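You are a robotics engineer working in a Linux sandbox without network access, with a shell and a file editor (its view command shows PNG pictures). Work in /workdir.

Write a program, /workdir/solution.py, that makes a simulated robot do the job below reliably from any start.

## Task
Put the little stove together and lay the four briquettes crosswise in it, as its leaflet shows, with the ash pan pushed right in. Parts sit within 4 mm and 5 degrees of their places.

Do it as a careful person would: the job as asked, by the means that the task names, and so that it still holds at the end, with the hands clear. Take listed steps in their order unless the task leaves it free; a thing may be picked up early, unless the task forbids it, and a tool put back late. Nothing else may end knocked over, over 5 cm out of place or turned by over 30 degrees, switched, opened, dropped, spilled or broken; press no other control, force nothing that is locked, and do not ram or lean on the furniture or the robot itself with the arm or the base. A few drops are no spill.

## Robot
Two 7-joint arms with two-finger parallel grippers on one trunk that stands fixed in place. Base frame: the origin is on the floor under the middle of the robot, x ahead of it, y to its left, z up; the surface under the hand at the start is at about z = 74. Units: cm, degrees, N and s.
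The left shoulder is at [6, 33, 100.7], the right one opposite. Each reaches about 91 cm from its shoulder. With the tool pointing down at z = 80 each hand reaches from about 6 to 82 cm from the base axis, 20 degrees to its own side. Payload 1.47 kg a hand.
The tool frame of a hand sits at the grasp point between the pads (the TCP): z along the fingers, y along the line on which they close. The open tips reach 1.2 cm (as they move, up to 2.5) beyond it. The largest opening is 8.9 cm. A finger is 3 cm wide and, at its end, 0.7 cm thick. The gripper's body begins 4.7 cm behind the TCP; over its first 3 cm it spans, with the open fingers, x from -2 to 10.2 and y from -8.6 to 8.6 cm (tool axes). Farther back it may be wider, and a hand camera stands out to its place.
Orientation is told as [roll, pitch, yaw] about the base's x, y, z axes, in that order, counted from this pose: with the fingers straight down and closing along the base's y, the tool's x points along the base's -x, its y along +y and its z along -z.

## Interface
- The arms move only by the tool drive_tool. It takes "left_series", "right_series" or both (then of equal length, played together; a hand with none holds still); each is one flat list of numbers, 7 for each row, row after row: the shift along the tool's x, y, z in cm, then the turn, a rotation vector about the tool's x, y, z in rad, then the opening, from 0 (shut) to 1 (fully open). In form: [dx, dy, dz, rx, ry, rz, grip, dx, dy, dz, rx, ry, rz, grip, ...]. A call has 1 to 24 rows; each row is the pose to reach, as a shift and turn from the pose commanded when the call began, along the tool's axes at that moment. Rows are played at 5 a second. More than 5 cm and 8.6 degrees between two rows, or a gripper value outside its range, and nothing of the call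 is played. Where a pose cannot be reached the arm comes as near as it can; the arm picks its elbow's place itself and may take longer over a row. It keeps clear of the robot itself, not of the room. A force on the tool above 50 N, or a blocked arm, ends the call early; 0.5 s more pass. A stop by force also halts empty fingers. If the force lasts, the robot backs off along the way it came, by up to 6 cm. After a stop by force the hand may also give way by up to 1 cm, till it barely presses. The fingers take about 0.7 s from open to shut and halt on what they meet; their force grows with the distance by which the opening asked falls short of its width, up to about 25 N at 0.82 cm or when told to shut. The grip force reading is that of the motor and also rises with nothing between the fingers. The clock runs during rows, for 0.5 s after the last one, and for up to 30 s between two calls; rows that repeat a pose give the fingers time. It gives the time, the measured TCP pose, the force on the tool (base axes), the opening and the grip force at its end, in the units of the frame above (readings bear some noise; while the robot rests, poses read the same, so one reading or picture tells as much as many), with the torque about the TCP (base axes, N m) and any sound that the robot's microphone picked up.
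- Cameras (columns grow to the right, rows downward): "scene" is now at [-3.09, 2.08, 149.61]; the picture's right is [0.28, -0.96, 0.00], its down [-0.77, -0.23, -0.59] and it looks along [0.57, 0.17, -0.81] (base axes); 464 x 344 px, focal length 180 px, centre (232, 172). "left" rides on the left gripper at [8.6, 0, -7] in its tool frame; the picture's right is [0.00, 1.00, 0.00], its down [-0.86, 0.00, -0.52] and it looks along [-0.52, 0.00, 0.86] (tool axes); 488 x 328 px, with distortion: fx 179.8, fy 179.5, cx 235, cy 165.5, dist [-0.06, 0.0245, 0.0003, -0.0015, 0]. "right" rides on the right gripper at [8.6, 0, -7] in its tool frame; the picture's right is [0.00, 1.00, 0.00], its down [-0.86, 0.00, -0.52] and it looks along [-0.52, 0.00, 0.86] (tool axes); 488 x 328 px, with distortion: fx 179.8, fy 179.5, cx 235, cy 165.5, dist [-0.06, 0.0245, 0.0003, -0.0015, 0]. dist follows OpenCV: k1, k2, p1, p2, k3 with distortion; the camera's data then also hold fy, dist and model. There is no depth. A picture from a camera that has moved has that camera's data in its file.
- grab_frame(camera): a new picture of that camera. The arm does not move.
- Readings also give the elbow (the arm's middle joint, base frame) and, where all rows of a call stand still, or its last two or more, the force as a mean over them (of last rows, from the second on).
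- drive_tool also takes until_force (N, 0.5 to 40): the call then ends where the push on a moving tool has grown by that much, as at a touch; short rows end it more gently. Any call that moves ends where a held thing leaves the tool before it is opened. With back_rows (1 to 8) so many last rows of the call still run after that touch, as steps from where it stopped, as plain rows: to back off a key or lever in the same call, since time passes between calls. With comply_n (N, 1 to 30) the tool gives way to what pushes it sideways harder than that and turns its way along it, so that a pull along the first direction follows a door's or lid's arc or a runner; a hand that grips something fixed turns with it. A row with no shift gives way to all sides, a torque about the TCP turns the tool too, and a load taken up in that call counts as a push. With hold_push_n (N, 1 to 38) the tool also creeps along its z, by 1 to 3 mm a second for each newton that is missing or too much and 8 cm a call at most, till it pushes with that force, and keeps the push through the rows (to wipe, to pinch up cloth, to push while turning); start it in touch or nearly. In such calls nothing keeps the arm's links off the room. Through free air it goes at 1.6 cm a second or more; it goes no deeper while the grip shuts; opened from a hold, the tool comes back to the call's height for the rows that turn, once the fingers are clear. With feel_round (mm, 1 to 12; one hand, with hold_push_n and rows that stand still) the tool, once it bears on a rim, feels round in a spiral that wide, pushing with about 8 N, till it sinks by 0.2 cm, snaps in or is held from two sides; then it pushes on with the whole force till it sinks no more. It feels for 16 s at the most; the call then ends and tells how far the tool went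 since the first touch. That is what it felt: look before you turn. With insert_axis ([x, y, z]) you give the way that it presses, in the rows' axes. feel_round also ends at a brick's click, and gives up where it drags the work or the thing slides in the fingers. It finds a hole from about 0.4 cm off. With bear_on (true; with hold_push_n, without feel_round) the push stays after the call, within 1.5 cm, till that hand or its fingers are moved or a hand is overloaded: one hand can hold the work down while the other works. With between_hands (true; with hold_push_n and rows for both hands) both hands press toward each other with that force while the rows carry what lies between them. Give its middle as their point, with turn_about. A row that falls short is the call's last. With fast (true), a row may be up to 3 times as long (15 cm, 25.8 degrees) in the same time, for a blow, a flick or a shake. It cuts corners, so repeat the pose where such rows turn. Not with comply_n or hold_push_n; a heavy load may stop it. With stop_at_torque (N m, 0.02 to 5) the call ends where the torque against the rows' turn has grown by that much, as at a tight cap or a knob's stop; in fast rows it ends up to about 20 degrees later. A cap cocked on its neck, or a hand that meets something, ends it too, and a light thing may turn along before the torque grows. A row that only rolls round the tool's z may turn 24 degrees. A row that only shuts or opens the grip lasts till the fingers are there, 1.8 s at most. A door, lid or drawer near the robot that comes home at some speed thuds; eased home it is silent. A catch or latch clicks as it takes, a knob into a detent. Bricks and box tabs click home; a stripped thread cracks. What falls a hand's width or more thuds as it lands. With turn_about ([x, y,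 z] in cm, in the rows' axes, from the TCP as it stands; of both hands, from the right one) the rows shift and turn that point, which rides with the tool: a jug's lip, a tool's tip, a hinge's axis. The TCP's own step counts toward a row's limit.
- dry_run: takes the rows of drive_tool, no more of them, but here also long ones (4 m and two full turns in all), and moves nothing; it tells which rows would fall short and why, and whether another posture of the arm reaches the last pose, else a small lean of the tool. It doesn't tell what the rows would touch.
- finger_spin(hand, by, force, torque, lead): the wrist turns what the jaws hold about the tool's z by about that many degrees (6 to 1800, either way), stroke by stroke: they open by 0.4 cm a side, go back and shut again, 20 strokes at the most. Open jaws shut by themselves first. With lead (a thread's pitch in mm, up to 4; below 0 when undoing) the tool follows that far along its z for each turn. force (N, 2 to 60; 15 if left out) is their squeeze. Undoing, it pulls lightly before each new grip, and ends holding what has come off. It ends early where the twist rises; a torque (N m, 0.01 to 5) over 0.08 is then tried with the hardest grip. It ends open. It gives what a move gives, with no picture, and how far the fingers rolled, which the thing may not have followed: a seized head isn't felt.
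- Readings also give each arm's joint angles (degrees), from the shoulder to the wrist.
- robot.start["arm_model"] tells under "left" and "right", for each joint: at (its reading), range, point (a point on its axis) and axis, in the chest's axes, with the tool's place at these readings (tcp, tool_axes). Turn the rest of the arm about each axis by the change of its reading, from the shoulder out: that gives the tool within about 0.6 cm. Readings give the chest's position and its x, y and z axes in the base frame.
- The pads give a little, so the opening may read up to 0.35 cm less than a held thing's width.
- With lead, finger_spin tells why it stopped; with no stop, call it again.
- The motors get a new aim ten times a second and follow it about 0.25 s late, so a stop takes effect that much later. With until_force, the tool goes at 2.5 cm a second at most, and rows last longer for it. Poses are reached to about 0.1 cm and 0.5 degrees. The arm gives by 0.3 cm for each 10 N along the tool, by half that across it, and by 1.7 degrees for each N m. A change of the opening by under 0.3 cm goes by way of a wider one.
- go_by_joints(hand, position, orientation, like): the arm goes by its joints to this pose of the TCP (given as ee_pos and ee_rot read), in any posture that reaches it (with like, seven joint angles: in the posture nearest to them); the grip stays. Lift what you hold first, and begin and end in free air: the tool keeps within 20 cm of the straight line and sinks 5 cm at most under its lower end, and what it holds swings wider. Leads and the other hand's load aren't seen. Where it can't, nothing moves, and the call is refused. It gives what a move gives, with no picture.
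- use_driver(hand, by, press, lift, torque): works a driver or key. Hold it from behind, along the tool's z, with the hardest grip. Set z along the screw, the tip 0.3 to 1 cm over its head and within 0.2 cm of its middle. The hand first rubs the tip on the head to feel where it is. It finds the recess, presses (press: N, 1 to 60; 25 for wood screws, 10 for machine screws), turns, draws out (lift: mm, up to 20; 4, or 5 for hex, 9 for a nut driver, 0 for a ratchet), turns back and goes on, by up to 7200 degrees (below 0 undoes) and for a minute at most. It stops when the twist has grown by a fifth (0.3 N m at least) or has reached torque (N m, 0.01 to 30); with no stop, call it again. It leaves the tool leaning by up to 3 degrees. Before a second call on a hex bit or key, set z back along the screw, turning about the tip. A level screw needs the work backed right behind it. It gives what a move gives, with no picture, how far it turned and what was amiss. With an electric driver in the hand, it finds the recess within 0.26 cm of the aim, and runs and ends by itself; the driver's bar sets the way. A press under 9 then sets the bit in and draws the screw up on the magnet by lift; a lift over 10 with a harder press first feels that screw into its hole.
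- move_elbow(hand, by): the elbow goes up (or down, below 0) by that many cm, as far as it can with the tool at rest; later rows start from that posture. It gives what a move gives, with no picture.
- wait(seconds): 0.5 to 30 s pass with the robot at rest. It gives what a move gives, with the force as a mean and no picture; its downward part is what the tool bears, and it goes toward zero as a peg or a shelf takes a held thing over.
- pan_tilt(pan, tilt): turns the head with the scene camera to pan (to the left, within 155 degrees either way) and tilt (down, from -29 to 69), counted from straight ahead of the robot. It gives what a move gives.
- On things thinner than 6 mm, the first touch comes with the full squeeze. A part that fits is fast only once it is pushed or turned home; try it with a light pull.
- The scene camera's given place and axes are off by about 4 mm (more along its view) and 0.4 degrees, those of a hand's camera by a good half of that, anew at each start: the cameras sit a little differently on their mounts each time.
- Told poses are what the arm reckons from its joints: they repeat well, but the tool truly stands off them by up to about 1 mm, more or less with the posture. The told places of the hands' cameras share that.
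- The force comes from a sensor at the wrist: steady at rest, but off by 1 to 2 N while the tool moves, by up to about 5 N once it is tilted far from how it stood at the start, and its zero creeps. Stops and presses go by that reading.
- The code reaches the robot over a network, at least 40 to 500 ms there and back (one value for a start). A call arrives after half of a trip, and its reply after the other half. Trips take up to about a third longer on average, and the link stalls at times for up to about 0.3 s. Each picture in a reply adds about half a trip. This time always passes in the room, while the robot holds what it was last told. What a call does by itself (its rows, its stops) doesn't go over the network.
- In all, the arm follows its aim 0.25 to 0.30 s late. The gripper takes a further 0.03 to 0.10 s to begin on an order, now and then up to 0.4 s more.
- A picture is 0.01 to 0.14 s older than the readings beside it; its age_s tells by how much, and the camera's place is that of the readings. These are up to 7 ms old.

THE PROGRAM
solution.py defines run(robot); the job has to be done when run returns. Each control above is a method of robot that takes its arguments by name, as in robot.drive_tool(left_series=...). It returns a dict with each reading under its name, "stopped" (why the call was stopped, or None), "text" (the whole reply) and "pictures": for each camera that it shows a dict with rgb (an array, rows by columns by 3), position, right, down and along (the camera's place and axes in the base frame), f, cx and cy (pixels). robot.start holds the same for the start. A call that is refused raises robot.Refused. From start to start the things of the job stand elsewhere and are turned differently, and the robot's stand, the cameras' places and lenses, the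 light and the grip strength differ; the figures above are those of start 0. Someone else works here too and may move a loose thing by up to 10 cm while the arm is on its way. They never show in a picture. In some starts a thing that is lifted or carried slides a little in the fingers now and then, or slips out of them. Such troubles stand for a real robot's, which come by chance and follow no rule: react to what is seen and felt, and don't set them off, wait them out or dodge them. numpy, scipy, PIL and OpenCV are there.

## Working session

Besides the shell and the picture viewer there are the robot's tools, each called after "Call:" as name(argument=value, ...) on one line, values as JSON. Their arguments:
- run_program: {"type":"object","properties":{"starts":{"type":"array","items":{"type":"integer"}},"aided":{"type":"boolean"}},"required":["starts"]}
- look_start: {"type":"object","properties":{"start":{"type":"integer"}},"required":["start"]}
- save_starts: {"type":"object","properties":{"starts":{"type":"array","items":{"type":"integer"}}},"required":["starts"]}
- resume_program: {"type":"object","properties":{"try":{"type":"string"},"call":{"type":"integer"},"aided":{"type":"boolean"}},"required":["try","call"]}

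Start 0 reads:
time_s: 0.0
left_ee_pos: [47.17, 64.14, 103.49]
left_ee_rot: [0.0, 0.0, 0.0]
left_wrist_force: [0.0, 0.0, 0.0]
left_torque: [0.0, 0.0, 0.0]
left_opening: 8.89
left_gripper_force: 0.0
left_joint angles: [-24.6, 7.5, -13.5, 97.0, 1.8, 75.8, 141.6]
left_elbow: [13.5, 37.78, 129.1]
right_ee_pos: [56.74, -32.92, 101.23]
right_ee_rot: [0.0, -0.1, 0.1]
right_wrist_force: [0.0, 0.0, 0.0]
right_torque: [0.0, 0.0, 0.0]
right_opening: 8.89
right_gripper_force: 0.0
right_joint angles: [109.5, -39.4, -87.0, 100.1, -39.7, 84.0, -151.7]
right_elbow: [17.11, -48.61, 123.5]
chest position: [-0.01, 0.0, 100.69]
chest axes: [[1.0, 0.0004, 0.0], [-0.0004, 1.0, 0.0], [0.0, 0.0, 1.0]]
head pan, tilt: [16.3, 53.8]
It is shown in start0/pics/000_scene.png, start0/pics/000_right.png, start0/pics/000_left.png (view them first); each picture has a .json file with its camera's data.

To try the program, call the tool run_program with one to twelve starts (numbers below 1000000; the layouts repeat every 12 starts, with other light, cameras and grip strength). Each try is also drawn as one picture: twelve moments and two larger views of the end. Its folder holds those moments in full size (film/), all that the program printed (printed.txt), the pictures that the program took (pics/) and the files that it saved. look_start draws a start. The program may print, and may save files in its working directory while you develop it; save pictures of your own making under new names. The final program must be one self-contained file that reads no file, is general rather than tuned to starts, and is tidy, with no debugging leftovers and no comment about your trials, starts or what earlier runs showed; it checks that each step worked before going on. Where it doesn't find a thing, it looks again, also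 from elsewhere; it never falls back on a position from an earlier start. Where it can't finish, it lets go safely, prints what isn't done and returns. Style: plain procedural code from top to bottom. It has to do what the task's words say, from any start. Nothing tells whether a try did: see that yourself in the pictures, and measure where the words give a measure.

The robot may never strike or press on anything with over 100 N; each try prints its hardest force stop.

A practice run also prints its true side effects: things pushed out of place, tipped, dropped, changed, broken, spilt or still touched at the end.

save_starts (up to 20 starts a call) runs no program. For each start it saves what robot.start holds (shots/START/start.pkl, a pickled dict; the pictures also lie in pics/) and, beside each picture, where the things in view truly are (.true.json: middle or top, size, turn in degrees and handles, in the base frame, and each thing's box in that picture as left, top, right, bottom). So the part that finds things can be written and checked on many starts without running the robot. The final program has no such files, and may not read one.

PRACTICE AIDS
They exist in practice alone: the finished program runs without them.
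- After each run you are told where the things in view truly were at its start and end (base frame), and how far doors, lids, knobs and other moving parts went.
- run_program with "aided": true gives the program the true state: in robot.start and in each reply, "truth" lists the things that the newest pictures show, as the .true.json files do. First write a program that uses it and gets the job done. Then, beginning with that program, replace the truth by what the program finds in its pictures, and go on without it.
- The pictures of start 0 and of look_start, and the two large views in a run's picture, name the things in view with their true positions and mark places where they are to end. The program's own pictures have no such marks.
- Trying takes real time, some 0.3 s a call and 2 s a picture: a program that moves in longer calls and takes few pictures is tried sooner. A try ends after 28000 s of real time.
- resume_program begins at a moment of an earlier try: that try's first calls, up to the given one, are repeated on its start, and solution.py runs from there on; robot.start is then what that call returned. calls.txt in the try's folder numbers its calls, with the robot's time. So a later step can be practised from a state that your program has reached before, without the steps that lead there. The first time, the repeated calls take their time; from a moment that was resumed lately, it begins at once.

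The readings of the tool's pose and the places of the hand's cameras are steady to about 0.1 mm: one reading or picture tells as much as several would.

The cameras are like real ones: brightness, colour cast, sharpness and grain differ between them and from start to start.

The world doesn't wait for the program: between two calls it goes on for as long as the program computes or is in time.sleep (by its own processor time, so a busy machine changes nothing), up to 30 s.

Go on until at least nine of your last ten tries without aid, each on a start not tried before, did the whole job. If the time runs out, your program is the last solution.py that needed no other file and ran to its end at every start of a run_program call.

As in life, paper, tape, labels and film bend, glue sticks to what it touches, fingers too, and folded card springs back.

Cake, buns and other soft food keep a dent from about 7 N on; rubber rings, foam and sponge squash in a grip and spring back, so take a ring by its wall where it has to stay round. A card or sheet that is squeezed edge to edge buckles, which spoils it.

```bash
cd /workdir; ls -laR . | head -50; cat start0/pics/*.json; nproc; free -g
```

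```text
.:
total 16
drwxr-xr-x  4 agent agent 4096 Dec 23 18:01 .
drwxr-xr-x 22 root  root  4096 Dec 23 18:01 ..
drwxr-xr-x  2 agent agent 4096 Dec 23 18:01 pics
drwxr-xr-x  3 agent agent 4096 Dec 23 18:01 start0

./pics:
total 8
drwxr-xr-x 2 agent agent 4096 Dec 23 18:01 .
drwxr-xr-x 4 agent agent 4096 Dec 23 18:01 ..

./start0:
total 12
drwxr-xr-x 3 agent agent 4096 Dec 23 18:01 .
drwxr-xr-x 4 agent agent 4096 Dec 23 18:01 ..
drwxr-xr-x 2 agent agent 4096 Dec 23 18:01 pics

./start0/pics:
total 708
drwxr-xr-x 2 agent agent   4096 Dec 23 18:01 .
drwxr-xr-x 3 agent agent   4096 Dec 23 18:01 ..
-rw-r--r-- 1 agent agent    269 Jan  1  1970 000_left.json
-rw-r--r-- 1 agent agent 212758 Jan  1  1970 000_left.png
-rw-r--r-- 1 agent agent    269 Jan  1  1970 000_right.json
-rw-r--r-- 1 agent agent 217764 Jan  1  1970 000_right.png
-rw-r--r-- 1 agent agent    194 Jan  1  1970 000_scene.json
-rw-r--r-- 1 agent agent 267073 Jan  1  1970 000_scene.png
{"position": [38.54, 64.18, 110.5], "right": [-0.0012, 1.0, 0.0008], "down": [0.8559, 0.0006, 0.5172], "along": [0.5172, 0.0013, -0.8559], "f": 179.8, "cx": 235.0, "cy": 165.5, "fy": 179.5, "dist": [-0.06, 0.0245, 0.0003, -0.0015, 0], "model": "radial", "age_s": 0.051}{"position": [48.13, -32.85, 108.26], "right": [-0.0022, 1.0, 0.0003], "down": [0.855, 0.0018, 0.5186], "along": [0.5186, 0.0013, -0.855], "f": 179.8, "cx": 235.0, "cy": 165.5, "fy": 179.5, "dist": [-0.06, 0.0245, 0.0003, -0.0015, 0], "model": "radial", "age_s": 0.021}{"position": [-3.09, 2.08, 149.61], "right": [0.281, -0.9597, 0.0], "down": [-0.7746, -0.2268, -0.5904], "along": [0.5666, 0.1659, -0.8071], "f": 180.2, "cx": 232.0, "cy": 172.0, "age_s": 0.031}2
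               total        used        free      shared  buff/cache   available
Mem:               3           0           3           0           0           3
Swap:              0           0           0
```

View /workdir/start0/pics/000_scene.png

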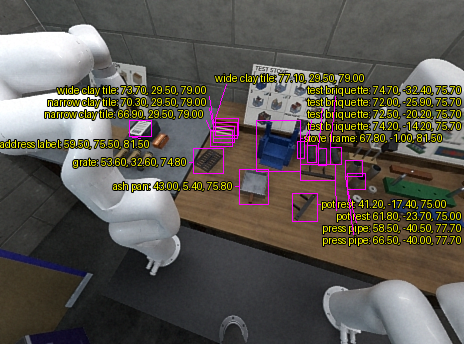

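View /workdir/start0/pics/000_right.png

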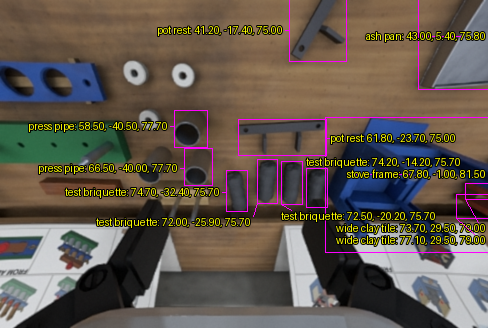

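View /workdir/start0/pics/000_left.png

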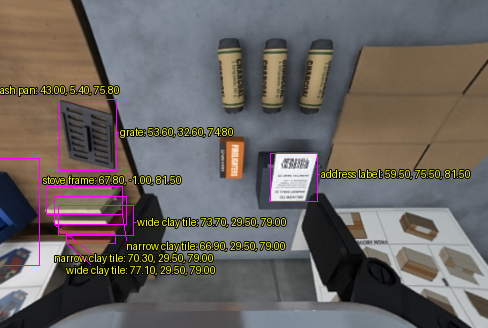

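Call:
save_starts(starts=[0,1,2,3,4,5,6,7,8,9,10,11])

```text
shots/0: start.pkl, pics/000_scene.true.json, pics/000_right.true.json, pics/000_left.true.json
shots/1: start.pkl, pics/000_scene.true.json, pics/000_right.true.json, pics/000_left.true.json
shots/2: start.pkl, pics/000_scene.true.json, pics/000_right.true.json, pics/000_left.true.json
shots/3: start.pkl, pics/000_scene.true.json, pics/000_right.true.json, pics/000_left.true.json
shots/4: start.pkl, pics/000_scene.true.json, pics/000_right.true.json, pics/000_left.true.json
shots/5: start.pkl, pics/000_scene.true.json, pics/000_right.true.json, pics/000_left.true.json
shots/6: start.pkl, pics/000_scene.true.json, pics/000_right.true.json, pics/000_left.true.json
shots/7: start.pkl, pics/000_scene.true.json, pics/000_right.true.json, pics/000_left.true.json
shots/8: start.pkl, pics/000_scene.true.json, pics/000_right.true.json, pics/000_left.true.json
shots/9: start.pkl, pics/000_scene.true.json, pics/000_right.true.json, pics/000_left.true.json
shots/10: start.pkl, pics/000_scene.true.json, pics/000_right.true.json, pics/000_left.true.json
shots/11: start.pkl, pics/000_scene.true.json, pics/000_right.true.json, pics/000_left.true.json
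```

Call:
look_start(start=1)

```text
time_s: 0.0
left_ee_pos: [34.47, 61.19, 107.52]
left_ee_rot: [0.0, -0.1, -0.1]
left_wrist_force: [0.0, 0.0, 0.0]
left_torque: [0.0, 0.0, 0.0]
left_opening: 8.89
left_gripper_force: 0.0
left_joint angles: [-53.9, -15.4, 7.9, 115.0, 2.2, 80.2, 133.3]
left_elbow: [4.9, 30.31, 130.3]
right_ee_pos: [37.31, -11.86, 107.57]
right_ee_rot: [0.0, -0.1, 0.1]
right_wrist_force: [0.0, 0.0, 0.0]
right_torque: [0.0, 0.0, 0.0]
right_opening: 8.89
right_gripper_force: 0.0
right_joint angles: [61.8, -21.6, -22.6, 118.7, -8.3, 81.4, -138.2]
right_elbow: [4.8, -39.5, 129.71]
chest position: [0.02, -0.01, 100.68]
chest axes: [[1.0, 0.0004, 0.0], [-0.0004, 1.0, 0.0], [0.0, 0.0, 1.0]]
head pan, tilt: [6.8, 54.1]
pictures: runs/002_start1/pics/000_scene.png, runs/002_start1/pics/000_right.png, runs/002_start1/pics/000_left.png
```

```bash
cd /workdir; cat shots/0/pics/000_scene.true.json; echo; cat shots/0/pics/000_right.true.json; python3 -c "
import pickle
d=pickle.load(open('shots/0/start.pkl','rb'))
for k,v in d.items():
    if k!='pictures': print(k,':',v)
for k,v in d['pictures'].items(): print(k,{a:(b if a!='rgb' else b.shape) for a,b in v.items()})
"; python3 --version; python3 -c "import cv2,scipy,numpy;print(cv2.__version__,scipy.__version__,numpy.__version__)"; pip list 2>/dev/null
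```

```text
{"time_s": 0.0, "things": [{"name": "stove frame", "centre": [67.8, -1.0, 81.5], "size": [17.2, 19.1, 15.1], "yaw": -95.0, "tilt": 0, "foot_top_z": [74.0, 89.1], "box": [256, 120, 300, 171]}, {"name": "ash pan", "centre": [43.0, 5.4, 75.8], "size": [12.4, 17.7, 3.6], "yaw": -88.0, "tilt": 0, "foot_top_z": [74.0, 77.6], "box": [239, 169, 268, 204]}, {"name": "grate", "centre": [53.6, 32.6, 74.8], "size": [13.7, 10.1, 1.7], "yaw": 162.0, "tilt": 0, "foot_top_z": [74.0, 75.7], "box": [193, 148, 223, 173]}, {"name": "test briquette", "centre": [74.2, -14.2, 75.7], "size": [10.0, 3.5, 3.5], "yaw": 6.0, "tilt": 0, "foot_top_z": [74.0, 77.5], "box": [297, 141, 304, 158]}, {"name": "test briquette", "centre": [72.5, -20.2, 75.7], "size": [10.0, 3.5, 3.5], "yaw": -176.0, "tilt": 0, "foot_top_z": [74.0, 77.5], "box": [307, 145, 316, 162]}, {"name": "test briquette", "centre": [72.0, -25.9, 75.7], "size": [10.0, 3.5, 3.5], "yaw": 0.0, "tilt": 0, "foot_top_z": [74.0, 77.5], "box": [318, 148, 326, 165]}, {"name": "test briquette", "centre": [74.7, -32.4, 75.7], "size": [10.0, 3.5, 3.5], "yaw": -170.0, "tilt": 0, "foot_top_z": [74.0, 77.5], "box": [330, 147, 341, 164]}, {"name": "narrow clay tile", "centre": [66.9, 29.5, 79.0], "size": [12.0, 1.2, 8.5], "yaw": -90.0, "tilt": 0, "foot_top_z": [74.8, 83.3], "box": [210, 130, 232, 146]}, {"name": "narrow clay tile", "centre": [70.3, 29.5, 79.0], "size": [12.0, 1.2, 8.5], "yaw": -90.0, "tilt": 0, "foot_top_z": [74.8, 83.3], "box": [213, 126, 234, 142]}, {"name": "wide clay tile", "centre": [73.7, 29.5, 79.0], "size": [13.6, 1.2, 8.5], "yaw": -90.0, "tilt": 0, "foot_top_z": [74.8, 83.3], "box": [213, 122, 237, 138]}, {"name": "wide clay tile", "centre": [77.1, 29.5, 79.0], "size": [13.6, 1.2, 8.5], "yaw": -90.0, "tilt": 0, "foot_top_z":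 [74.8, 83.3], "box": [215, 118, 238, 135]}, {"name": "pot rest", "centre": [41.2, -17.4, 75.0], "size": [5.9, 16.6, 2.0], "yaw": -117.0, "tilt": 0, "foot_top_z": [74.0, 76.0], "box": [292, 193, 317, 221]}, {"name": "pot rest", "centre": [61.8, -23.7, 75.0], "size": [5.9, 16.6, 2.0], "yaw": -176.0, "tilt": 0, "foot_top_z": [74.0, 76.0], "box": [300, 164, 335, 180]}, {"name": "press pipe", "centre": [58.5, -40.5, 77.7], "size": [4.1, 4.1, 7.5], "yaw": -90.0, "tilt": 0, "foot_top_z": [74.0, 81.5], "box": [347, 173, 365, 189]}, {"name": "press pipe", "centre": [66.5, -40.0, 77.7], "size": [4.1, 4.1, 7.5], "yaw": -90.0, "tilt": 0, "foot_top_z": [74.0, 81.5], "box": [345, 160, 362, 176]}, {"name": "address label", "centre": [59.5, 75.5, 81.5], "size": [7.6, 11.4, 0.0], "yaw": -90.0, "tilt": 0, "foot_top_z": [81.4, 81.6], "box": [129, 120, 151, 136]}]}
{"time_s": 0.0, "things": [{"name": "stove frame", "centre": [67.8, -1.0, 81.5], "size": [17.2, 19.1, 15.1], "yaw": -95.0, "tilt": 0, "foot_top_z": [74.0, 89.1], "box": [325, 117, 494, 252]}, {"name": "ash pan", "centre": [43.0, 5.4, 75.8], "size": [12.4, 17.7, 3.6], "yaw": -88.0, "tilt": 0, "foot_top_z": [74.0, 77.6], "box": [418, -17, 507, 89]}, {"name": "grate", "centre": [53.6, 32.6, 74.8], "size": [13.7, 10.1, 1.7], "yaw": 162.0, "tilt": 0, "foot_top_z": [74.0, 75.7]}, {"name": "test briquette", "centre": [74.2, -14.2, 75.7], "size": [10.0, 3.5, 3.5], "yaw": 6.0, "tilt": 0, "foot_top_z": [74.0, 77.5], "box": [306, 168, 327, 207]}, {"name": "test briquette", "centre": [72.5, -20.2, 75.7], "size": [10.0, 3.5, 3.5], "yaw": -176.0, "tilt": 0, "foot_top_z": [74.0, 77.5], "box": [281, 161, 302, 204]}, {"name": "test briquette", "centre": [72.0, -25.9, 75.7], "size": [10.0, 3.5, 3.5], "yaw": 0.0, "tilt": 0, "foot_top_z": [74.0, 77.5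], "box": [257, 159, 277, 203]}, {"name": "test briquette", "centre": [74.7, -32.4, 75.7], "size": [10.0, 3.5, 3.5], "yaw": -170.0, "tilt": 0, "foot_top_z": [74.0, 77.5], "box": [226, 170, 247, 211]}, {"name": "narrow clay tile", "centre": [66.9, 29.5, 79.0], "size": [12.0, 1.2, 8.5], "yaw": -90.0, "tilt": 0, "foot_top_z": [74.8, 83.3]}, {"name": "narrow clay tile", "centre": [70.3, 29.5, 79.0], "size": [12.0, 1.2, 8.5], "yaw": -90.0, "tilt": 0, "foot_top_z": [74.8, 83.3]}, {"name": "wide clay tile", "centre": [73.7, 29.5, 79.0], "size": [13.6, 1.2, 8.5], "yaw": -90.0, "tilt": 0, "foot_top_z": [74.8, 83.3], "box": [465, 183, 491, 199]}, {"name": "wide clay tile", "centre": [77.1, 29.5, 79.0], "size": [13.6, 1.2, 8.5], "yaw": -90.0, "tilt": 0, "foot_top_z": [74.8, 83.3], "box": [456, 194, 492, 218]}, {"name": "pot rest", "centre": [41.2, -17.4, 75.0], "size": [5.9, 16.6, 2.0], "yaw": -117.0, "tilt": 0, "foot_top_z": [74.0, 76.0], "box": [289, -3, 346, 61]}, {"name": "pot rest", "centre": [61.8, -23.7, 75.0], "size": [5.9, 16.6, 2.0], "yaw": -176.0, "tilt": 0, "foot_top_z": [74.0, 76.0], "box": [238, 119, 326, 155]}, {"name": "press pipe", "centre": [58.5, -40.5, 77.7], "size": [4.1, 4.1, 7.5], "yaw": -90.0, "tilt": 0, "foot_top_z": [74.0, 81.5], "box": [174, 110, 207, 147]}, {"name": "press pipe", "centre": [66.5, -40.0, 77.7], "size": [4.1, 4.1, 7.5], "yaw": -90.0, "tilt": 0, "foot_top_z": [74.0, 81.5], "box": [184, 148, 212, 185]}, {"name": "address label", "centre": [59.5, 75.5, 81.5], "size": [7.6, 11.4, 0.0], "yaw": -90.0, "tilt": 0, "foot_top_z": [81.4, 81.6]}]}stopped : None
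text : time_s: 0.0
left_ee_pos: [47.17, 64.14, 103.49]
left_ee_rot: [0.0, 0.0, 0.0]
left_wrist_force: [0.0, 0.0, 0.0]
left_torque: [0.0, 0.0, 0.0]
left_opening: 8.89
left_gripper_force: 0.0
left_joint angles: [-24.6, 7.5, -13.5, 97.0, 1.8, 75.8, 141.6]
left_elbow: [13.5, 37.78, 129.1]
right_ee_pos: [56.74, -32.92, 101.23]
right_ee_rot: [0.0, -0.1, 0.1]
right_wrist_force: [0.0, 0.0, 0.0]
right_torque: [0.0, 0.0, 0.0]
right_opening: 8.89
right_gripper_force: 0.0
right_joint angles: [109.5, -39.4, -87.0, 100.1, -39.7, 84.0, -151.7]
right_elbow: [17.11, -48.61, 123.5]
chest position: [-0.01, 0.0, 100.69]
chest axes: [[1.0, 0.0004, 0.0], [-0.0004, 1.0, 0.0], [0.0, 0.0, 1.0]]
head pan, tilt: [16.3, 53.8]
time_s : 0.0
left_ee_pos : [47.17, 64.14, 103.49]
left_ee_rot : [0.0, 0.0, 0.0]
left_wrist_force : [0.0, 0.0, 0.0]
left_torque : [0.0, 0.0, 0.0]
left_opening : 8.89
left_gripper_force : 0.0
left_joint angles : [-24.6, 7.5, -13.5, 97.0, 1.8, 75.8, 141.6]
left_elbow : [13.5, 37.78, 129.1]
right_ee_pos : [56.74, -32.92, 101.23]
right_ee_rot : [0.0, -0.1, 0.1]
right_wrist_force : [0.0, 0.0, 0.0]
right_torque : [0.0, 0.0, 0.0]
right_opening : 8.89
right_gripper_force : 0.0
right_joint angles : [109.5, -39.4, -87.0, 100.1, -39.7, 84.0, -151.7]
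right_elbow : [17.11, -48.61, 123.5]
chest position : [-0.01, 0.0, 100.69]
chest axes : [[1.0, 0.0004, 0.0], [-0.0004, 1.0, 0.0], [0.0, 0.0, 1.0]]
head pan, tilt : [16.3, 53.8]
arm_model : {'left': {'at': [-24.56, 7.47, -13.49, 96.98, 1.79, 75.77, 141.6], 'range': [[-175.0, 175.0], [-116.0, 118.0], [-175.0, 175.0], [-3.0, 181.0], [-175.0, 175.0], [-95.0, 178.0], [-175.0, 175.0]], 'point': [[6.0, 33.0, 0.0], [6.0, 33.0, 0.0], [9.47, 34.58, 29.05], [13.56, 37.8, 28.39], [41.23, 59.41, 27.47], [41.23, 59.41, 27.47], [47.19, 64.12, 17.77]], 'axis': [[0.0, 0.0, -1.0], [-0.4156, 0.9096, 0.0], [-0.1183, -0.0541, -0.9915], [-0.6145, 0.7883, 0.0304], [-0.7598, -0.6018, 0.2461], [-0.6209, 0.7839, 0.0], [0.0002, 0.0001, 1.0]], 'slides': [False, False, False, False, False, False, False], 'tcp': [47.18, 64.12, 2.79], 'tool_axes': [[-1.0, 0.0004, 0.0002], [0.0004, 1.0, -0.0001], [-0.0002, -0.0001, -1.0]]}, 'right': {'at': [109.55, -39.44, -87.02, 100.12, -39.72, 83.99, -151.74], 'range': [[-175.0, 175.0], [-116.0, 118.0], [-175.0, 175.0], [-3.0, 181.0], [-175.0, 175.0], [-95.0, 178.0], [-175.0, 175.0]], 'point': [[6.0, -33.0, 0.0], [6.0, -33.0, 0.0], [12.23, -50.54, 22.63], [17.1, -48.59, 22.8], [49.98, -36.51, 25.2], [49.98, -36.51, 25.2], [56.69, -32.91, 15.51]], 'axis': [[0.0, 0.0, 1.0], [-0.9424, -0.3346, 0.0], [0.2126, -0.5986, 0.7723], [-0.307, 0.7094, 0.6344], [0.8759, 0.4713, -0.1032], [-0.474, 0.8805, -0.0015], [0.002, -0.0006, -1.0]], 'slides': [False, False, False, False, False, False, False], 'tcp': [56.72, -32.92, 0.54], 'tool_axes': [[-1.0, -0.0005, -0.002], [-0.0005, 1.0, -0.0006], [0.002, -0.0006, -1.0]]}}
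scene {'position': array([ -3.09,   2.08, 149.61]), 'right': array([ 0.281 , -0.9597,  0.    ]), 'down': array([-0.7746, -0.2268, -0.5904]), 'along': array([ 0.5666,  0.1659, -0.8071]), 'f': 180.2, 'cx': 232.0, 'cy': 172.0, 'age_s': 0.031, 'rgb': (344, 464, 3)}
right {'position': array([ 48.13, -32.85, 108.26]), 'right': array([-2.2e-03,  1.0e+00,  3.0e-04]), 'down': array([0.855 , 0.0018, 0.5186]), 'along': array([ 0.5186,  0.0013, -0.855 ]), 'f': 179.8, 'cx': 235.0, 'cy': 165.5, 'fy': 179.5, 'dist': array([-0.06  ,  0.0245,  0.0003, -0.0015,  0.    ]), 'model': 'radial', 'age_s': 0.021, 'rgb': (328, 488, 3)}
left {'position': array([ 38.54,  64.18, 110.5 ]), 'right': array([-1.2e-03,  1.0e+00,  8.0e-04]), 'down': array([8.559e-01, 6.000e-04, 5.172e-01]), 'along': array([ 0.5172,  0.0013, -0.8559]), 'f': 179.8, 'cx': 235.0, 'cy': 165.5, 'fy': 179.5, 'dist': array([-0.06  ,  0.0245,  0.0003, -0.0015,  0.    ]), 'model': 'radial', 'age_s': 0.051, 'rgb': (328, 488, 3)}
Python 3.13.15
4.12.0 1.16.1 2.3.5
```

View /workdir/runs/002_start1/pics/000_scene.png

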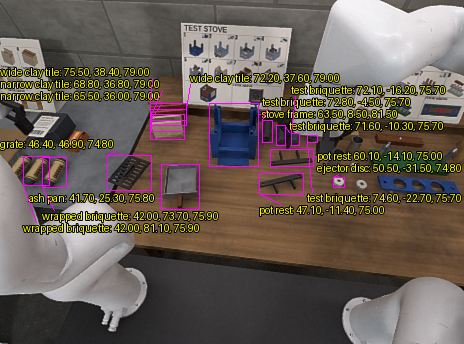

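```bash
cd /workdir; cat > show.py <<'E'
import pickle,json,cv2,numpy as np
rows=[]
ims=[]
for s in range(12):
    d=pickle.load(open(f'shots/{s}/start.pkl','rb'))
    ims.append(d['pictures']['scene']['rgb'])
    T={}
    print('start',s,d['left_ee_pos'],d['right_ee_pos'],d['head pan, tilt'],d['pictures']['scene']['position'],d['pictures']['scene']['f'],d['pictures']['scene']['rgb'].shape,d['pictures']['left']['f'],d['pictures']['left']['rgb'].shape)
    for c in ['scene','left','right']:
        for t in json.load(open(f'shots/{s}/pics/000_{c}.true.json'))['things']:
            T[(t['name'],tuple(t['centre']))]=t
    for k,t in sorted(T.items()):
        if any(w in t['name'] for w in ['stove','ash','grate','test b','tile','pot r']):
            print('   ',t['name'],t['centre'],t['yaw'],t['size'],t['tilt'])
H=max(i.shape[0] for i in ims);W=max(i.shape[1] for i in ims)
M=np.zeros((H*3,W*4,3),np.uint8)
for i,im in enumerate(ims):
    M[i//4*H:i//4*H+im.shape[0],i%4*W:i%4*W+im.shape[1]]=im
cv2.imwrite('pics/m.png',M[...,::-1])
E
python3 show.py
```

```text
start 0 [47.17, 64.14, 103.49] [56.74, -32.92, 101.23] [16.3, 53.8] [ -3.09   2.08 149.61] 180.2 (344, 464, 3) 179.8 (328, 488, 3)
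    ash pan [43.0, 5.4, 75.8] -88.0 [12.4, 17.7, 3.6] 0
    grate [53.6, 32.6, 74.8] 162.0 [13.7, 10.1, 1.7] 0
    narrow clay tile [66.9, 29.5, 79.0] -90.0 [12.0, 1.2, 8.5] 0
    narrow clay tile [70.3, 29.5, 79.0] -90.0 [12.0, 1.2, 8.5] 0
    pot rest [41.2, -17.4, 75.0] -117.0 [5.9, 16.6, 2.0] 0
    pot rest [61.8, -23.7, 75.0] -176.0 [5.9, 16.6, 2.0] 0
    stove frame [67.8, -1.0, 81.5] -95.0 [17.2, 19.1, 15.1] 0
    test briquette [72.0, -25.9, 75.7] 0.0 [10.0, 3.5, 3.5] 0
    test briquette [72.5, -20.2, 75.7] -176.0 [10.0, 3.5, 3.5] 0
    test briquette [74.2, -14.2, 75.7] 6.0 [10.0, 3.5, 3.5] 0
    test briquette [74.7, -32.4, 75.7] -170.0 [10.0, 3.5, 3.5] 0
    wide clay tile [73.7, 29.5, 79.0] -90.0 [13.6, 1.2, 8.5] 0
    wide clay tile [77.1, 29.5, 79.0] -90.0 [13.6, 1.2, 8.5] 0
start 1 [34.47, 61.19, 107.52] [37.31, -11.86, 107.57] [6.8, 54.1] [ -2.88   0.88 149.58] 240.6 (344, 464, 3) 179.8 (328, 488, 3)
    ash pan [41.7, 25.3, 75.8] -79.0 [12.4, 17.7, 3.6] 0
    grate [46.4, 46.9, 74.8] -16.0 [13.7, 10.1, 1.7] 0
    narrow clay tile [65.5, 36.0, 79.0] -76.0 [12.0, 1.2, 8.5] 0
    narrow clay tile [68.8, 36.8, 79.0] -76.0 [12.0, 1.2, 8.5] 0
    pot rest [47.1, -11.4, 75.0] 22.0 [5.9, 16.6, 2.0] 0
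    pot rest [60.1, -14.1, 75.0] -167.0 [5.9, 16.6, 2.0] 0
    stove frame [63.5, 8.5, 81.5] -87.0 [17.2, 19.1, 15.1] 0
    test briquette [71.6, -10.3, 75.7] -179.0 [10.0, 3.5, 3.5] 0
    test briquette [72.1, -16.2, 75.7] -5.0 [10.0, 3.5, 3.5] 0
    test briquette [72.8, -4.5, 75.7] -3.0 [10.0, 3.5, 3.5] 0
    test briquette [74.6, -22.7, 75.7] -171.0 [10.0, 3.5, 3.5] 0
    wide clay tile [72.2, 37.6, 79.0] -76.0 [13.6, 1.2, 8.5] 0
    wide clay tile [75.5, 38.4, 79.0] -76.0 [13.6, 1.2, 8.5] 0
start 2 [33.91, 61.67, 111.06] [43.01, -17.08, 107.77] [13.0, 55.7] [ -3.18   1.62 149.37] 237.5 (344, 464, 3) 179.8 (328, 488, 3)
    ash pan [42.8, 14.8, 75.8] -89.0 [12.4, 17.7, 3.6] 0
    grate [32.1, 32.0, 74.8] -167.0 [13.7, 10.1, 1.7] 0
    narrow clay tile [60.3, 37.3, 79.0] -108.0 [12.0, 1.2, 8.5] 0
    narrow clay tile [63.5, 36.3, 79.0] -108.0 [12.0, 1.2, 8.5] 0
    pot rest [33.8, -1.0, 75.0] 52.0 [5.9, 16.6, 2.0] 0
    pot rest [58.1, -9.3, 75.0] 150.0 [5.9, 16.6, 2.0] 0
    stove frame [65.8, 10.5, 81.5] -91.0 [17.2, 19.1, 15.1] 0
    test briquette [70.8, -24.4, 75.7] -178.0 [10.0, 3.5, 3.5] 0
    test briquette [71.9, -3.6, 75.7] -2.0 [10.0, 3.5, 3.5] 0
    test briquette [73.0, -15.3, 75.7] 3.0 [10.0, 3.5, 3.5] 0
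    test briquette [73.3, -9.4, 75.7] 179.0 [10.0, 3.5, 3.5] 0
    wide clay tile [66.8, 35.3, 79.0] -108.0 [13.6, 1.2, 8.5] 0
    wide clay tile [70.0, 34.3, 79.0] -108.0 [13.6, 1.2, 8.5] 0
start 3 [45.51, 66.27, 105.54] [40.72, -21.87, 105.68] [9.5, 52.3] [ -2.75   1.25 149.8 ] 200.8 (344, 464, 3) 179.8 (328, 488, 3)
    ash pan [39.3, 14.8, 75.8] -48.0 [12.4, 17.7, 3.6] 0
    grate [50.9, 39.8, 74.8] 165.0 [13.7, 10.1, 1.7] 0
    narrow clay tile [64.7, 25.3, 79.0] -67.0 [12.0, 1.2, 8.5] 0
    narrow clay tile [67.8, 26.7, 79.0] -67.0 [12.0, 1.2, 8.5] 0
    pot rest [42.6, -8.4, 75.0] 93.0 [5.9, 16.6, 2.0] 0
    pot rest [58.2, -16.8, 75.0] -161.0 [5.9, 16.6, 2.0] 0
    stove frame [66.2, 2.8, 81.5] -89.0 [17.2, 19.1, 15.1] 0
    test briquette [71.4, -27.6, 75.7] -170.0 [10.0, 3.5, 3.5] 0
    test briquette [72.0, -9.3, 75.7] 0.0 [10.0, 3.5, 3.5] 0
    test briquette [72.9, -14.9, 75.7] 175.0 [10.0, 3.5, 3.5] 0
    test briquette [75.6, -20.7, 75.7] 2.0 [10.0, 3.5, 3.5] 0
    wide clay tile [70.9, 28.0, 79.0] -67.0 [13.6, 1.2, 8.5] 0
    wide clay tile [74.1, 29.4, 79.0] -67.0 [13.6, 1.2, 8.5] 0
start 4 [37.99, 57.14, 109.28] [38.89, -25.05, 106.77] [13.9, 58.8] [ -3.53   1.64 148.99] 218.9 (344, 464, 3) 179.8 (328, 488, 3)
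    ash pan [43.6, 17.7, 75.8] 141.0 [12.4, 17.7, 3.6] 0
    grate [53.1, 39.4, 74.8] 7.0 [13.7, 10.1, 1.7] 0
    narrow clay tile [66.2, 30.2, 79.0] -91.0 [12.0, 1.2, 8.5] 0
    narrow clay tile [69.6, 30.1, 79.0] -91.0 [12.0, 1.2, 8.5] 0
    pot rest [37.0, -15.4, 75.0] 104.0 [5.9, 16.6, 2.0] 0
    pot rest [53.6, -22.2, 75.0] 172.0 [5.9, 16.6, 2.0] 0
    stove frame [66.5, -1.3, 81.5] -96.0 [17.2, 19.1, 15.1] 0
    test briquette [70.9, -33.6, 75.7] -173.0 [10.0, 3.5, 3.5] 0
    test briquette [72.0, -14.3, 75.7] 0.0 [10.0, 3.5, 3.5] 0
    test briquette [72.2, -20.3, 75.7] 176.0 [10.0, 3.5, 3.5] 0
    test briquette [74.1, -26.0, 75.7] 3.0 [10.0, 3.5, 3.5] 0
    wide clay tile [73.0, 30.0, 79.0] -91.0 [13.6, 1.2, 8.5] 0
    wide clay tile [76.4, 29.9, 79.0] -91.0 [13.6, 1.2, 8.5] 0
start 5 [38.07, 56.93, 109.37] [39.8, -23.61, 105.51] [10.1, 51.8] [ -2.71   1.34 149.88] 180.9 (344, 464, 3) 179.8 (328, 488, 3)
    ash pan [45.8, 14.1, 75.8] -99.0 [12.4, 17.7, 3.6] 0
    grate [43.6, 34.2, 74.8] -155.0 [13.7, 10.1, 1.7] 0
    narrow clay tile [66.9, 29.5, 79.0] -90.0 [12.0, 1.2, 8.5] 0
    narrow clay tile [70.3, 29.5, 79.0] -90.0 [12.0, 1.2, 8.5] 0
    pot rest [43.4, -2.8, 75.0] -66.0 [5.9, 16.6, 2.0] 0
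    pot rest [48.8, -25.8, 75.0] -8.0 [5.9, 16.6, 2.0] 0
    stove frame [67.5, -1.2, 81.5] -93.0 [17.2, 19.1, 15.1] 0
    test briquette [59.7, -29.6, 75.7] -169.0 [10.0, 3.5, 3.5] 0
    test briquette [70.2, -20.2, 75.7] -178.0 [10.0, 3.5, 3.5] 0
    test briquette [72.0, -25.9, 75.7] 0.0 [10.0, 3.5, 3.5] 0
    test briquette [73.6, -14.7, 75.7] 3.0 [10.0, 3.5, 3.5] 0
    wide clay tile [73.7, 29.5, 79.0] -90.0 [13.6, 1.2, 8.5] 0
    wide clay tile [77.1, 29.5, 79.0] -90.0 [13.6, 1.2, 8.5] 0
start 6 [32.45, 63.05, 108.1] [36.78, -13.53, 111.27] [16.9, 49.5] [ -2.71   2.27 150.19] 224.5 (344, 464, 3) 179.8 (328, 488, 3)
    ash pan [54.7, 27.0, 75.8] -90.0 [12.4, 17.7, 3.6] 0
    grate [49.3, 45.7, 74.8] 134.0 [13.7, 10.1, 1.7] 0
    narrow clay tile [66.9, 39.5, 79.0] -90.0 [12.0, 1.2, 8.5] 0
    narrow clay tile [70.3, 39.5, 79.0] -90.0 [12.0, 1.2, 8.5] 0
    pot rest [39.2, 7.0, 75.0] -19.0 [5.9, 16.6, 2.0] 0
    pot rest [48.8, -15.3, 75.0] 28.0 [5.9, 16.6, 2.0] 0
    stove frame [65.3, 9.0, 81.5] -90.0 [17.2, 19.1, 15.1] 0
    test briquette [60.1, -18.7, 75.7] -81.0 [10.0, 3.5, 3.5] 0
    test briquette [64.8, -3.9, 75.7] -11.0 [10.0, 3.5, 3.5] 0
    test briquette [72.0, -21.7, 75.7] -180.0 [10.0, 3.5, 3.5] 0
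    test briquette [73.1, -13.3, 75.7] -109.0 [10.0, 3.5, 3.5] 0
    wide clay tile [73.7, 39.5, 79.0] -90.0 [13.6, 1.2, 8.5] 0
    wide clay tile [77.1, 39.5, 79.0] -90.0 [13.6, 1.2, 8.5] 0
start 7 [38.09, 56.96, 108.86] [42.38, -18.5, 105.39] [0.0, 42.2] [ -1.76   0.   151.22] 204.9 (344, 464, 3) 179.8 (328, 488, 3)
    ash pan [54.7, 17.0, 75.8] -90.0 [12.4, 17.7, 3.6] 0
    grate [52.1, 35.9, 74.8] 144.0 [13.7, 10.1, 1.7] 0
    narrow clay tile [66.9, 29.5, 79.0] -90.0 [12.0, 1.2, 8.5] 0
    narrow clay tile [70.3, 29.5, 79.0] -90.0 [12.0, 1.2, 8.5] 0
    pot rest [46.1, -30.7, 75.0] 114.0 [5.9, 16.6, 2.0] 0
    pot rest [59.6, -23.0, 75.0] -180.0 [5.9, 16.6, 2.0] 0
    stove frame [49.3, -1.3, 81.5] -178.0 [17.2, 19.1, 15.1] 0
    test briquette [72.0, -31.7, 75.7] -180.0 [10.0, 3.5, 3.5] 0
    test briquette [72.0, -25.9, 75.7] 0.0 [10.0, 3.5, 3.5] 0
    test briquette [72.0, -20.1, 75.7] -180.0 [10.0, 3.5, 3.5] 0
    test briquette [73.6, -9.2, 75.7] 84.0 [10.0, 3.5, 3.5] 0
    wide clay tile [73.7, 29.5, 79.0] -90.0 [13.6, 1.2, 8.5] 0
    wide clay tile [77.1, 29.5, 79.0] -90.0 [13.6, 1.2, 8.5] 0
start 8 [41.25, 52.02, 106.5] [38.58, -25.51, 109.23] [1.1, 53.8] [ -2.79   0.15 149.62] 182.2 (344, 464, 3) 179.8 (328, 488, 3)
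    ash pan [54.7, 7.0, 75.8] -90.0 [12.4, 17.7, 3.6] 0
    grate [53.8, 28.0, 74.8] 145.0 [13.7, 10.1, 1.7] 0
    narrow clay tile [66.9, 19.5, 79.0] -90.0 [12.0, 1.2, 8.5] 0
    narrow clay tile [70.3, 19.5, 79.0] -90.0 [12.0, 1.2, 8.5] 0
    pot rest [59.6, -33.0, 75.0] -180.0 [5.9, 16.6, 2.0] 0
    pot rest [71.4, -9.2, 75.0] -176.0 [5.9, 16.6, 2.0] 0
    stove frame [50.8, -11.9, 81.5] -15.0 [17.2, 19.1, 15.1] 0
    test briquette [72.0, -41.7, 75.7] -180.0 [10.0, 3.5, 3.5] 0
    test briquette [72.0, -35.9, 75.7] 0.0 [10.0, 3.5, 3.5] 0
    test briquette [72.0, -30.1, 75.7] -180.0 [10.0, 3.5, 3.5] 0
    test briquette [72.0, -24.3, 75.7] 0.0 [10.0, 3.5, 3.5] 0
    wide clay tile [73.7, 19.5, 79.0] -90.0 [13.6, 1.2, 8.5] 0
    wide clay tile [77.1, 19.5, 79.0] -90.0 [13.6, 1.2, 8.5] 0
start 9 [34.37, 61.23, 104.94] [37.35, -11.66, 109.05] [12.2, 48.4] [ -2.45   1.68 150.34] 225.5 (344, 464, 3) 179.8 (328, 488, 3)
    ash pan [55.8, 30.7, 75.8] -90.0 [12.4, 17.7, 3.6] 0
    grate [55.6, 49.5, 74.8] -53.0 [13.7, 10.1, 1.7] 0
    narrow clay tile [68.4, 39.8, 79.0] -91.0 [12.0, 1.2, 8.5] 0
    narrow clay tile [71.8, 39.8, 79.0] -91.0 [12.0, 1.2, 8.5] 0
    pot rest [41.0, 2.7, 75.0] -28.0 [5.9, 16.6, 2.0] 0
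    pot rest [51.2, -14.8, 75.0] -98.0 [5.9, 16.6, 2.0] 0
    stove frame [66.4, 8.2, 81.5] -89.0 [17.2, 19.1, 15.1] 0
    test briquette [58.8, -5.0, 75.7] 168.0 [10.0, 3.5, 3.5] 0
    test briquette [67.0, -21.7, 75.7] -176.0 [10.0, 3.5, 3.5] 0
    test briquette [72.0, -4.3, 75.7] 0.0 [10.0, 3.5, 3.5] 0
    test briquette [74.3, -15.0, 75.7] 7.0 [10.0, 3.5, 3.5] 0
    wide clay tile [75.2, 39.7, 79.0] -91.0 [13.6, 1.2, 8.5] 0
    wide clay tile [78.6, 39.7, 79.0] -91.0 [13.6, 1.2, 8.5] 0
start 10 [34.3, 61.37, 104.78] [37.65, -10.87, 109.4] [9.1, 49.7] [ -2.49   1.23 150.16] 232.3 (344, 464, 3) 179.8 (328, 488, 3)
    ash pan [54.2, 28.5, 75.8] -83.0 [12.4, 17.7, 3.6] 0
    grate [55.4, 46.2, 74.8] 140.0 [13.7, 10.1, 1.7] 0
    narrow clay tile [67.3, 39.3, 79.0] -90.0 [12.0, 1.2, 8.5] 0
    narrow clay tile [70.7, 39.3, 79.0] -90.0 [12.0, 1.2, 8.5] 0
    pot rest [38.9, -12.3, 75.0] -12.0 [5.9, 16.6, 2.0] 0
    pot rest [55.2, -13.2, 75.0] 57.0 [5.9, 16.6, 2.0] 0
    stove frame [66.1, 9.2, 81.5] -98.0 [17.2, 19.1, 15.1] 0
    test briquette [73.5, -10.1, 75.7] 177.0 [10.0, 3.5, 3.5] 0
    test briquette [74.0, -17.0, 75.7] -17.0 [10.0, 3.5, 3.5] 0
    test briquette [74.9, -24.8, 75.7] 178.0 [10.0, 3.5, 3.5] 0
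    test briquette [75.8, -4.4, 75.7] 3.0 [10.0, 3.5, 3.5] 0
    wide clay tile [74.1, 39.3, 79.0] -90.0 [13.6, 1.2, 8.5] 0
    wide clay tile [77.5, 39.3, 79.0] -90.0 [13.6, 1.2, 8.5] 0
start 11 [33.15, 62.44, 106.83] [43.22, -16.6, 101.03] [6.9, 56.8] [ -3.17   0.86 149.23] 231.8 (344, 464, 3) 179.8 (328, 488, 3)
    ash pan [47.1, 22.9, 75.8] 164.0 [12.4, 17.7, 3.6] 0
    grate [52.9, 40.4, 74.8] -4.0 [13.7, 10.1, 1.7] 0
    narrow clay tile [66.2, 38.4, 79.0] -89.0 [12.0, 1.2, 8.5] 0
    narrow clay tile [69.6, 38.5, 79.0] -89.0 [12.0, 1.2, 8.5] 0
    pot rest [41.0, 1.6, 75.0] 148.0 [5.9, 16.6, 2.0] 0
    pot rest [56.1, -15.9, 75.0] 2.0 [5.9, 16.6, 2.0] 0
    stove frame [67.4, 18.4, 81.5] -170.0 [17.2, 19.1, 15.1] 0
    test briquette [69.7, -23.2, 75.7] 169.0 [10.0, 3.5, 3.5] 0
    test briquette [71.2, -10.0, 75.7] 171.0 [10.0, 3.5, 3.5] 0
    test briquette [72.3, -16.1, 75.7] 1.0 [10.0, 3.5, 3.5] 0
    test briquette [72.5, -1.9, 75.7] 8.0 [10.0, 3.5, 3.5] 0
    wide clay tile [73.0, 38.5, 79.0] -89.0 [13.6, 1.2, 8.5] 0
    wide clay tile [76.4, 38.6, 79.0] -89.0 [13.6, 1.2, 8.5] 0
```

View /workdir/pics/m.png

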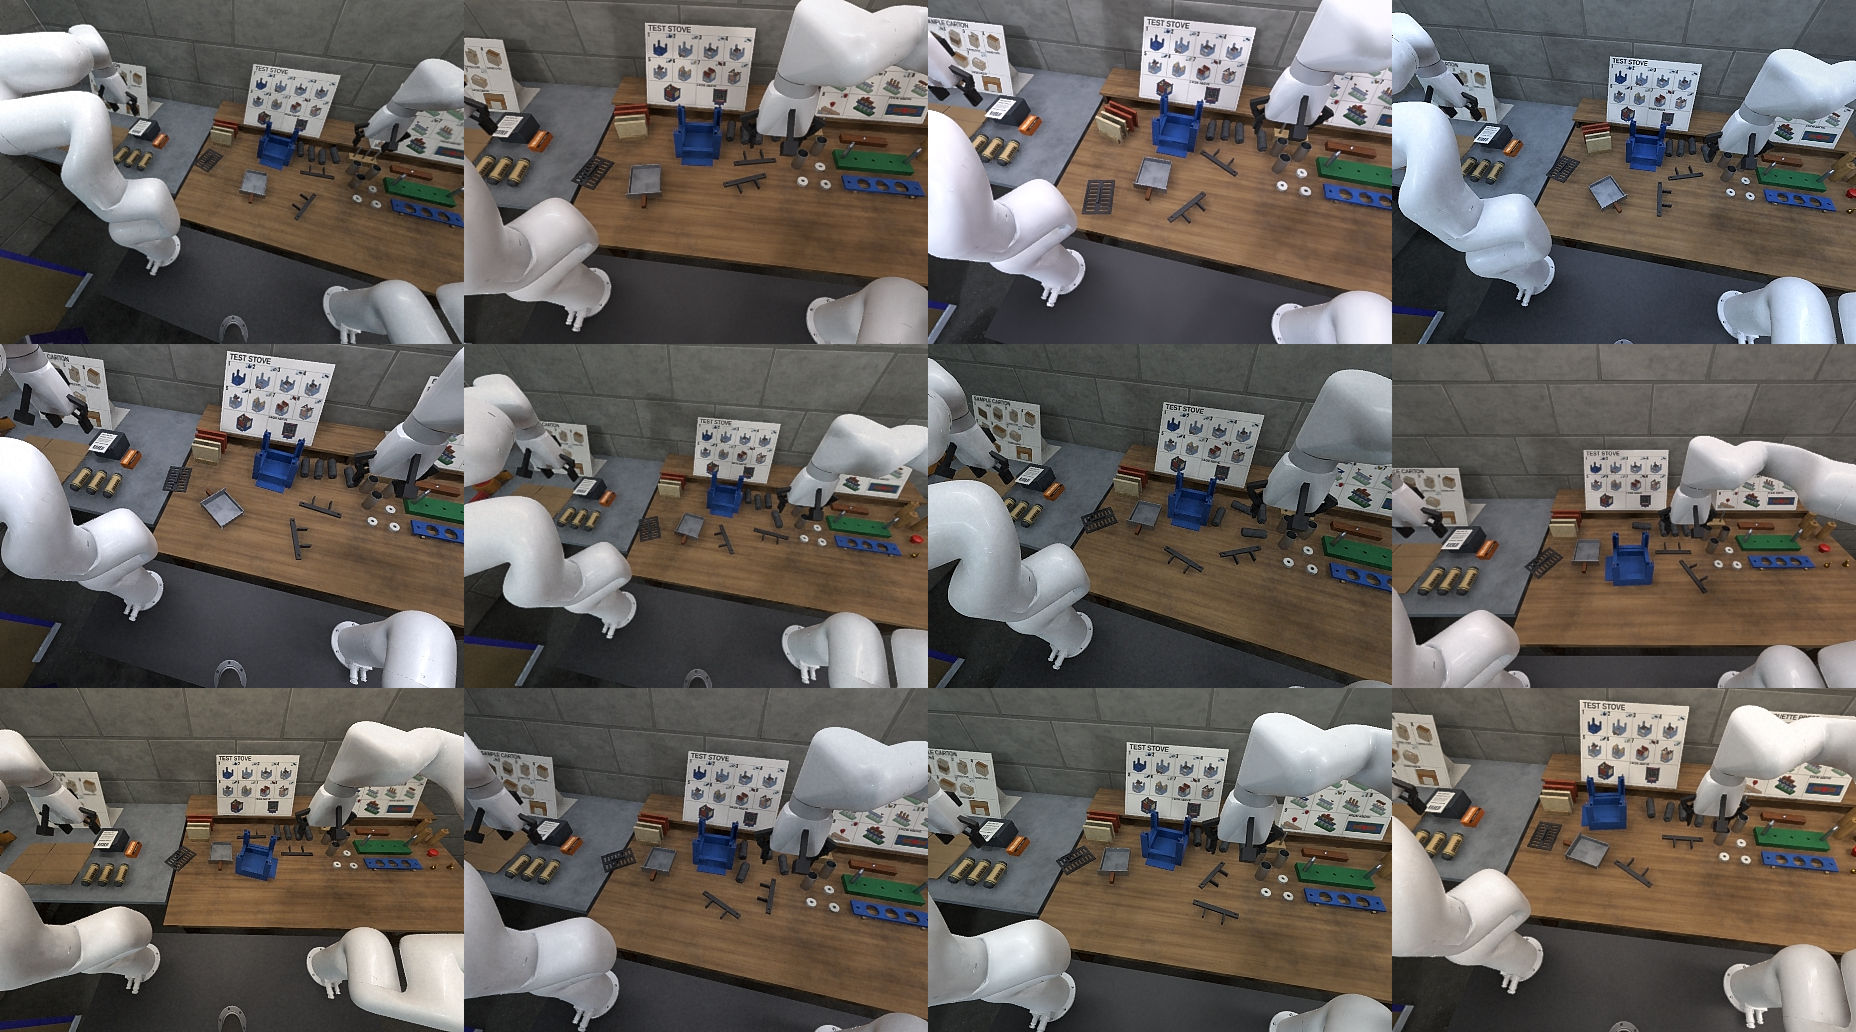

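```bash
cd /workdir; cat > explib.py <<'E'
import numpy as np, cv2, pickle
from scipy.spatial.transform import Rotation as Rot
R0=np.diag([-1.,1,-1])
CAMP=np.array([8.6,0,-7.])
CAMR=np.array([[0,1,0],[-0.856,0,-0.517],[-0.517,0,0.856]]).T
S={}
def rpy(r,p,y): return Rot.from_euler('xyz',[r,p,y],degrees=True).as_matrix()@R0
def pose(h): return np.array(S['r'][h+'_ee_pos'],float), rpy(*S['r'][h+'_ee_rot'])
def move(robot,h,p,R,g=None,step=4.5,**kw):
    if g is None: g=S.get('g'+h,1.0)
    S['g'+h]=g
    for it in range(4):
        p0,Rc=pose(h)
        d=Rc.T@(np.array(p,float)-p0); w=Rot.from_matrix(Rc.T@R).as_rotvec()
        n=int(max(1,np.ceil(np.linalg.norm(d)/step),np.ceil(np.degrees(np.linalg.norm(w))/8)))
        rows=[]
        for i in range(1,min(n,24)+1): rows+=list(d*i/n)+list(w*i/n)+[g]
        r=robot.drive_tool(**{h+'_series':[float(x) for x in rows]},**kw); S['r']=r
        if r['stopped']: print('STOP',r['stopped']); break
        if n<=24: break
    p0,Rc=pose(h)
    print(h,'at',p0,S['r'][h+'_ee_rot'],'err',np.round(p0-p,2),round(np.degrees(Rot.from_matrix(Rc.T@R).magnitude()),1),S['r'][h+'_joint angles'])
    return r
def cam_pose(cpos,target,yaw=None):
    a=np.array(target,float)-cpos; a/=np.linalg.norm(a)
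    if yaw is None: yaw=np.degrees(np.arctan2(a[1],a[0]))
    right=np.array([-np.sin(np.radians(yaw)),np.cos(np.radians(yaw)),0]); right-=a*(a@right); right/=np.linalg.norm(right)
    Rc=np.array([right,np.cross(a,right),a]).T
    R=Rc@np.linalg.inv(CAMR); R=Rot.from_matrix(R).as_matrix()
    return np.array(cpos)-R@CAMP,R
def snap(robot,h,name):
    r=robot.grab_frame(camera=h)
    pickle.dump(r,open(name+'.pkl','wb'))
    return r
E
cat > exp1.py <<'E'
def run(robot):
    S['r']=robot.start
    h='right'
    r=move(robot,h,[55,-15,108],rpy(0,0,0))
    print(r['text']); print(r.keys(), r.get('pictures',{}).keys())
    p,R=cam_pose(np.array([62,3,112.]),[92,3,97]); move(robot,h,p,R); r=snap(robot,h,'a'); print(r['text']); print(r.keys())
    p,R=cam_pose(np.array([70,3,108.]),[92,3,97]); move(robot,h,p,R); snap(robot,h,'b')
    move(robot,h,[60,-15,108],rpy(0,0,0))
E
cat explib.py exp1.py > solution.py
python3 - <<'E'
import pickle,numpy as np
for s,px in [(1,[(183,25),(291,26),(181,106),(285,109)]),(3,[(218,57),(309,63),(215,122),(299,135)])]:
    c=pickle.load(open(f'shots/{s}/start.pkl','rb'))['pictures']['scene']
    for u,v in px:
        d=c['along']+c['right']*(u-c['cx'])/c['f']+c['down']*(v-c['cy'])/c['f']
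        print(s,[np.round(c['position']+d*(x-c['position'][0])/d[0],1) for x in (85,95,105)])
E
```

```text
1 [array([ 85. ,  28.6, 111.8]), array([ 95. ,  31.8, 107.5]), array([105. ,  34.9, 103.1])]
1 [array([ 85. ,  -8.3, 113.3]), array([ 95. ,  -9.4, 109.2]), array([105. , -10.4, 105. ])]
1 [array([85. , 35.6, 76.2]), array([95. , 39.5, 67.9]), array([105. ,  43.4,  59.5])]
1 [array([ 85. , -12.4,  79.2]), array([ 95. , -13.9,  71.1]), array([105. , -15.4,  63.1])]
3 [array([ 85. ,  22. , 112.5]), array([ 95. ,  24.4, 108.2]), array([105. ,  26.8, 104. ])]
3 [array([ 85. , -15.3, 112.8]), array([ 95. , -17.1, 108.6]), array([105. , -19. , 104.3])]
3 [array([85. , 25.7, 78.1]), array([95. , 28.5, 69.9]), array([105. ,  31.2,  61.8])]
3 [array([ 85. , -21. ,  75.5]), array([ 95. , -23.5,  67. ]), array([105. , -26.1,  58.6])]
```

```bash
cd /workdir; cat > exp1.py <<'E'
def run(robot):
    S['r']=robot.start
    h='right'
    r=move(robot,h,[55,-15,108],rpy(0,0,0))
    print(r['text']); print(r.keys(), r.get('pictures',{}).keys())
    p,R=cam_pose(np.array([62,3,106.]),[87,3,95],0); move(robot,h,p,R); r=snap(robot,h,'a'); print(r['text']); print(r.keys())
    for y in (14,3,-8):
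        p,R=cam_pose(np.array([72,y,106.]),[88,y,101],0); move(robot,h,p,R); snap(robot,h,'b')
    for y in (-8,3,14):
        p,R=cam_pose(np.array([70,y,100.]),[86,y,89],0); move(robot,h,p,R); snap(robot,h,'b')
    move(robot,h,[60,-15,108],rpy(0,0,0))
E
cat explib.py exp1.py > solution.py
```

```text
(no output)
```

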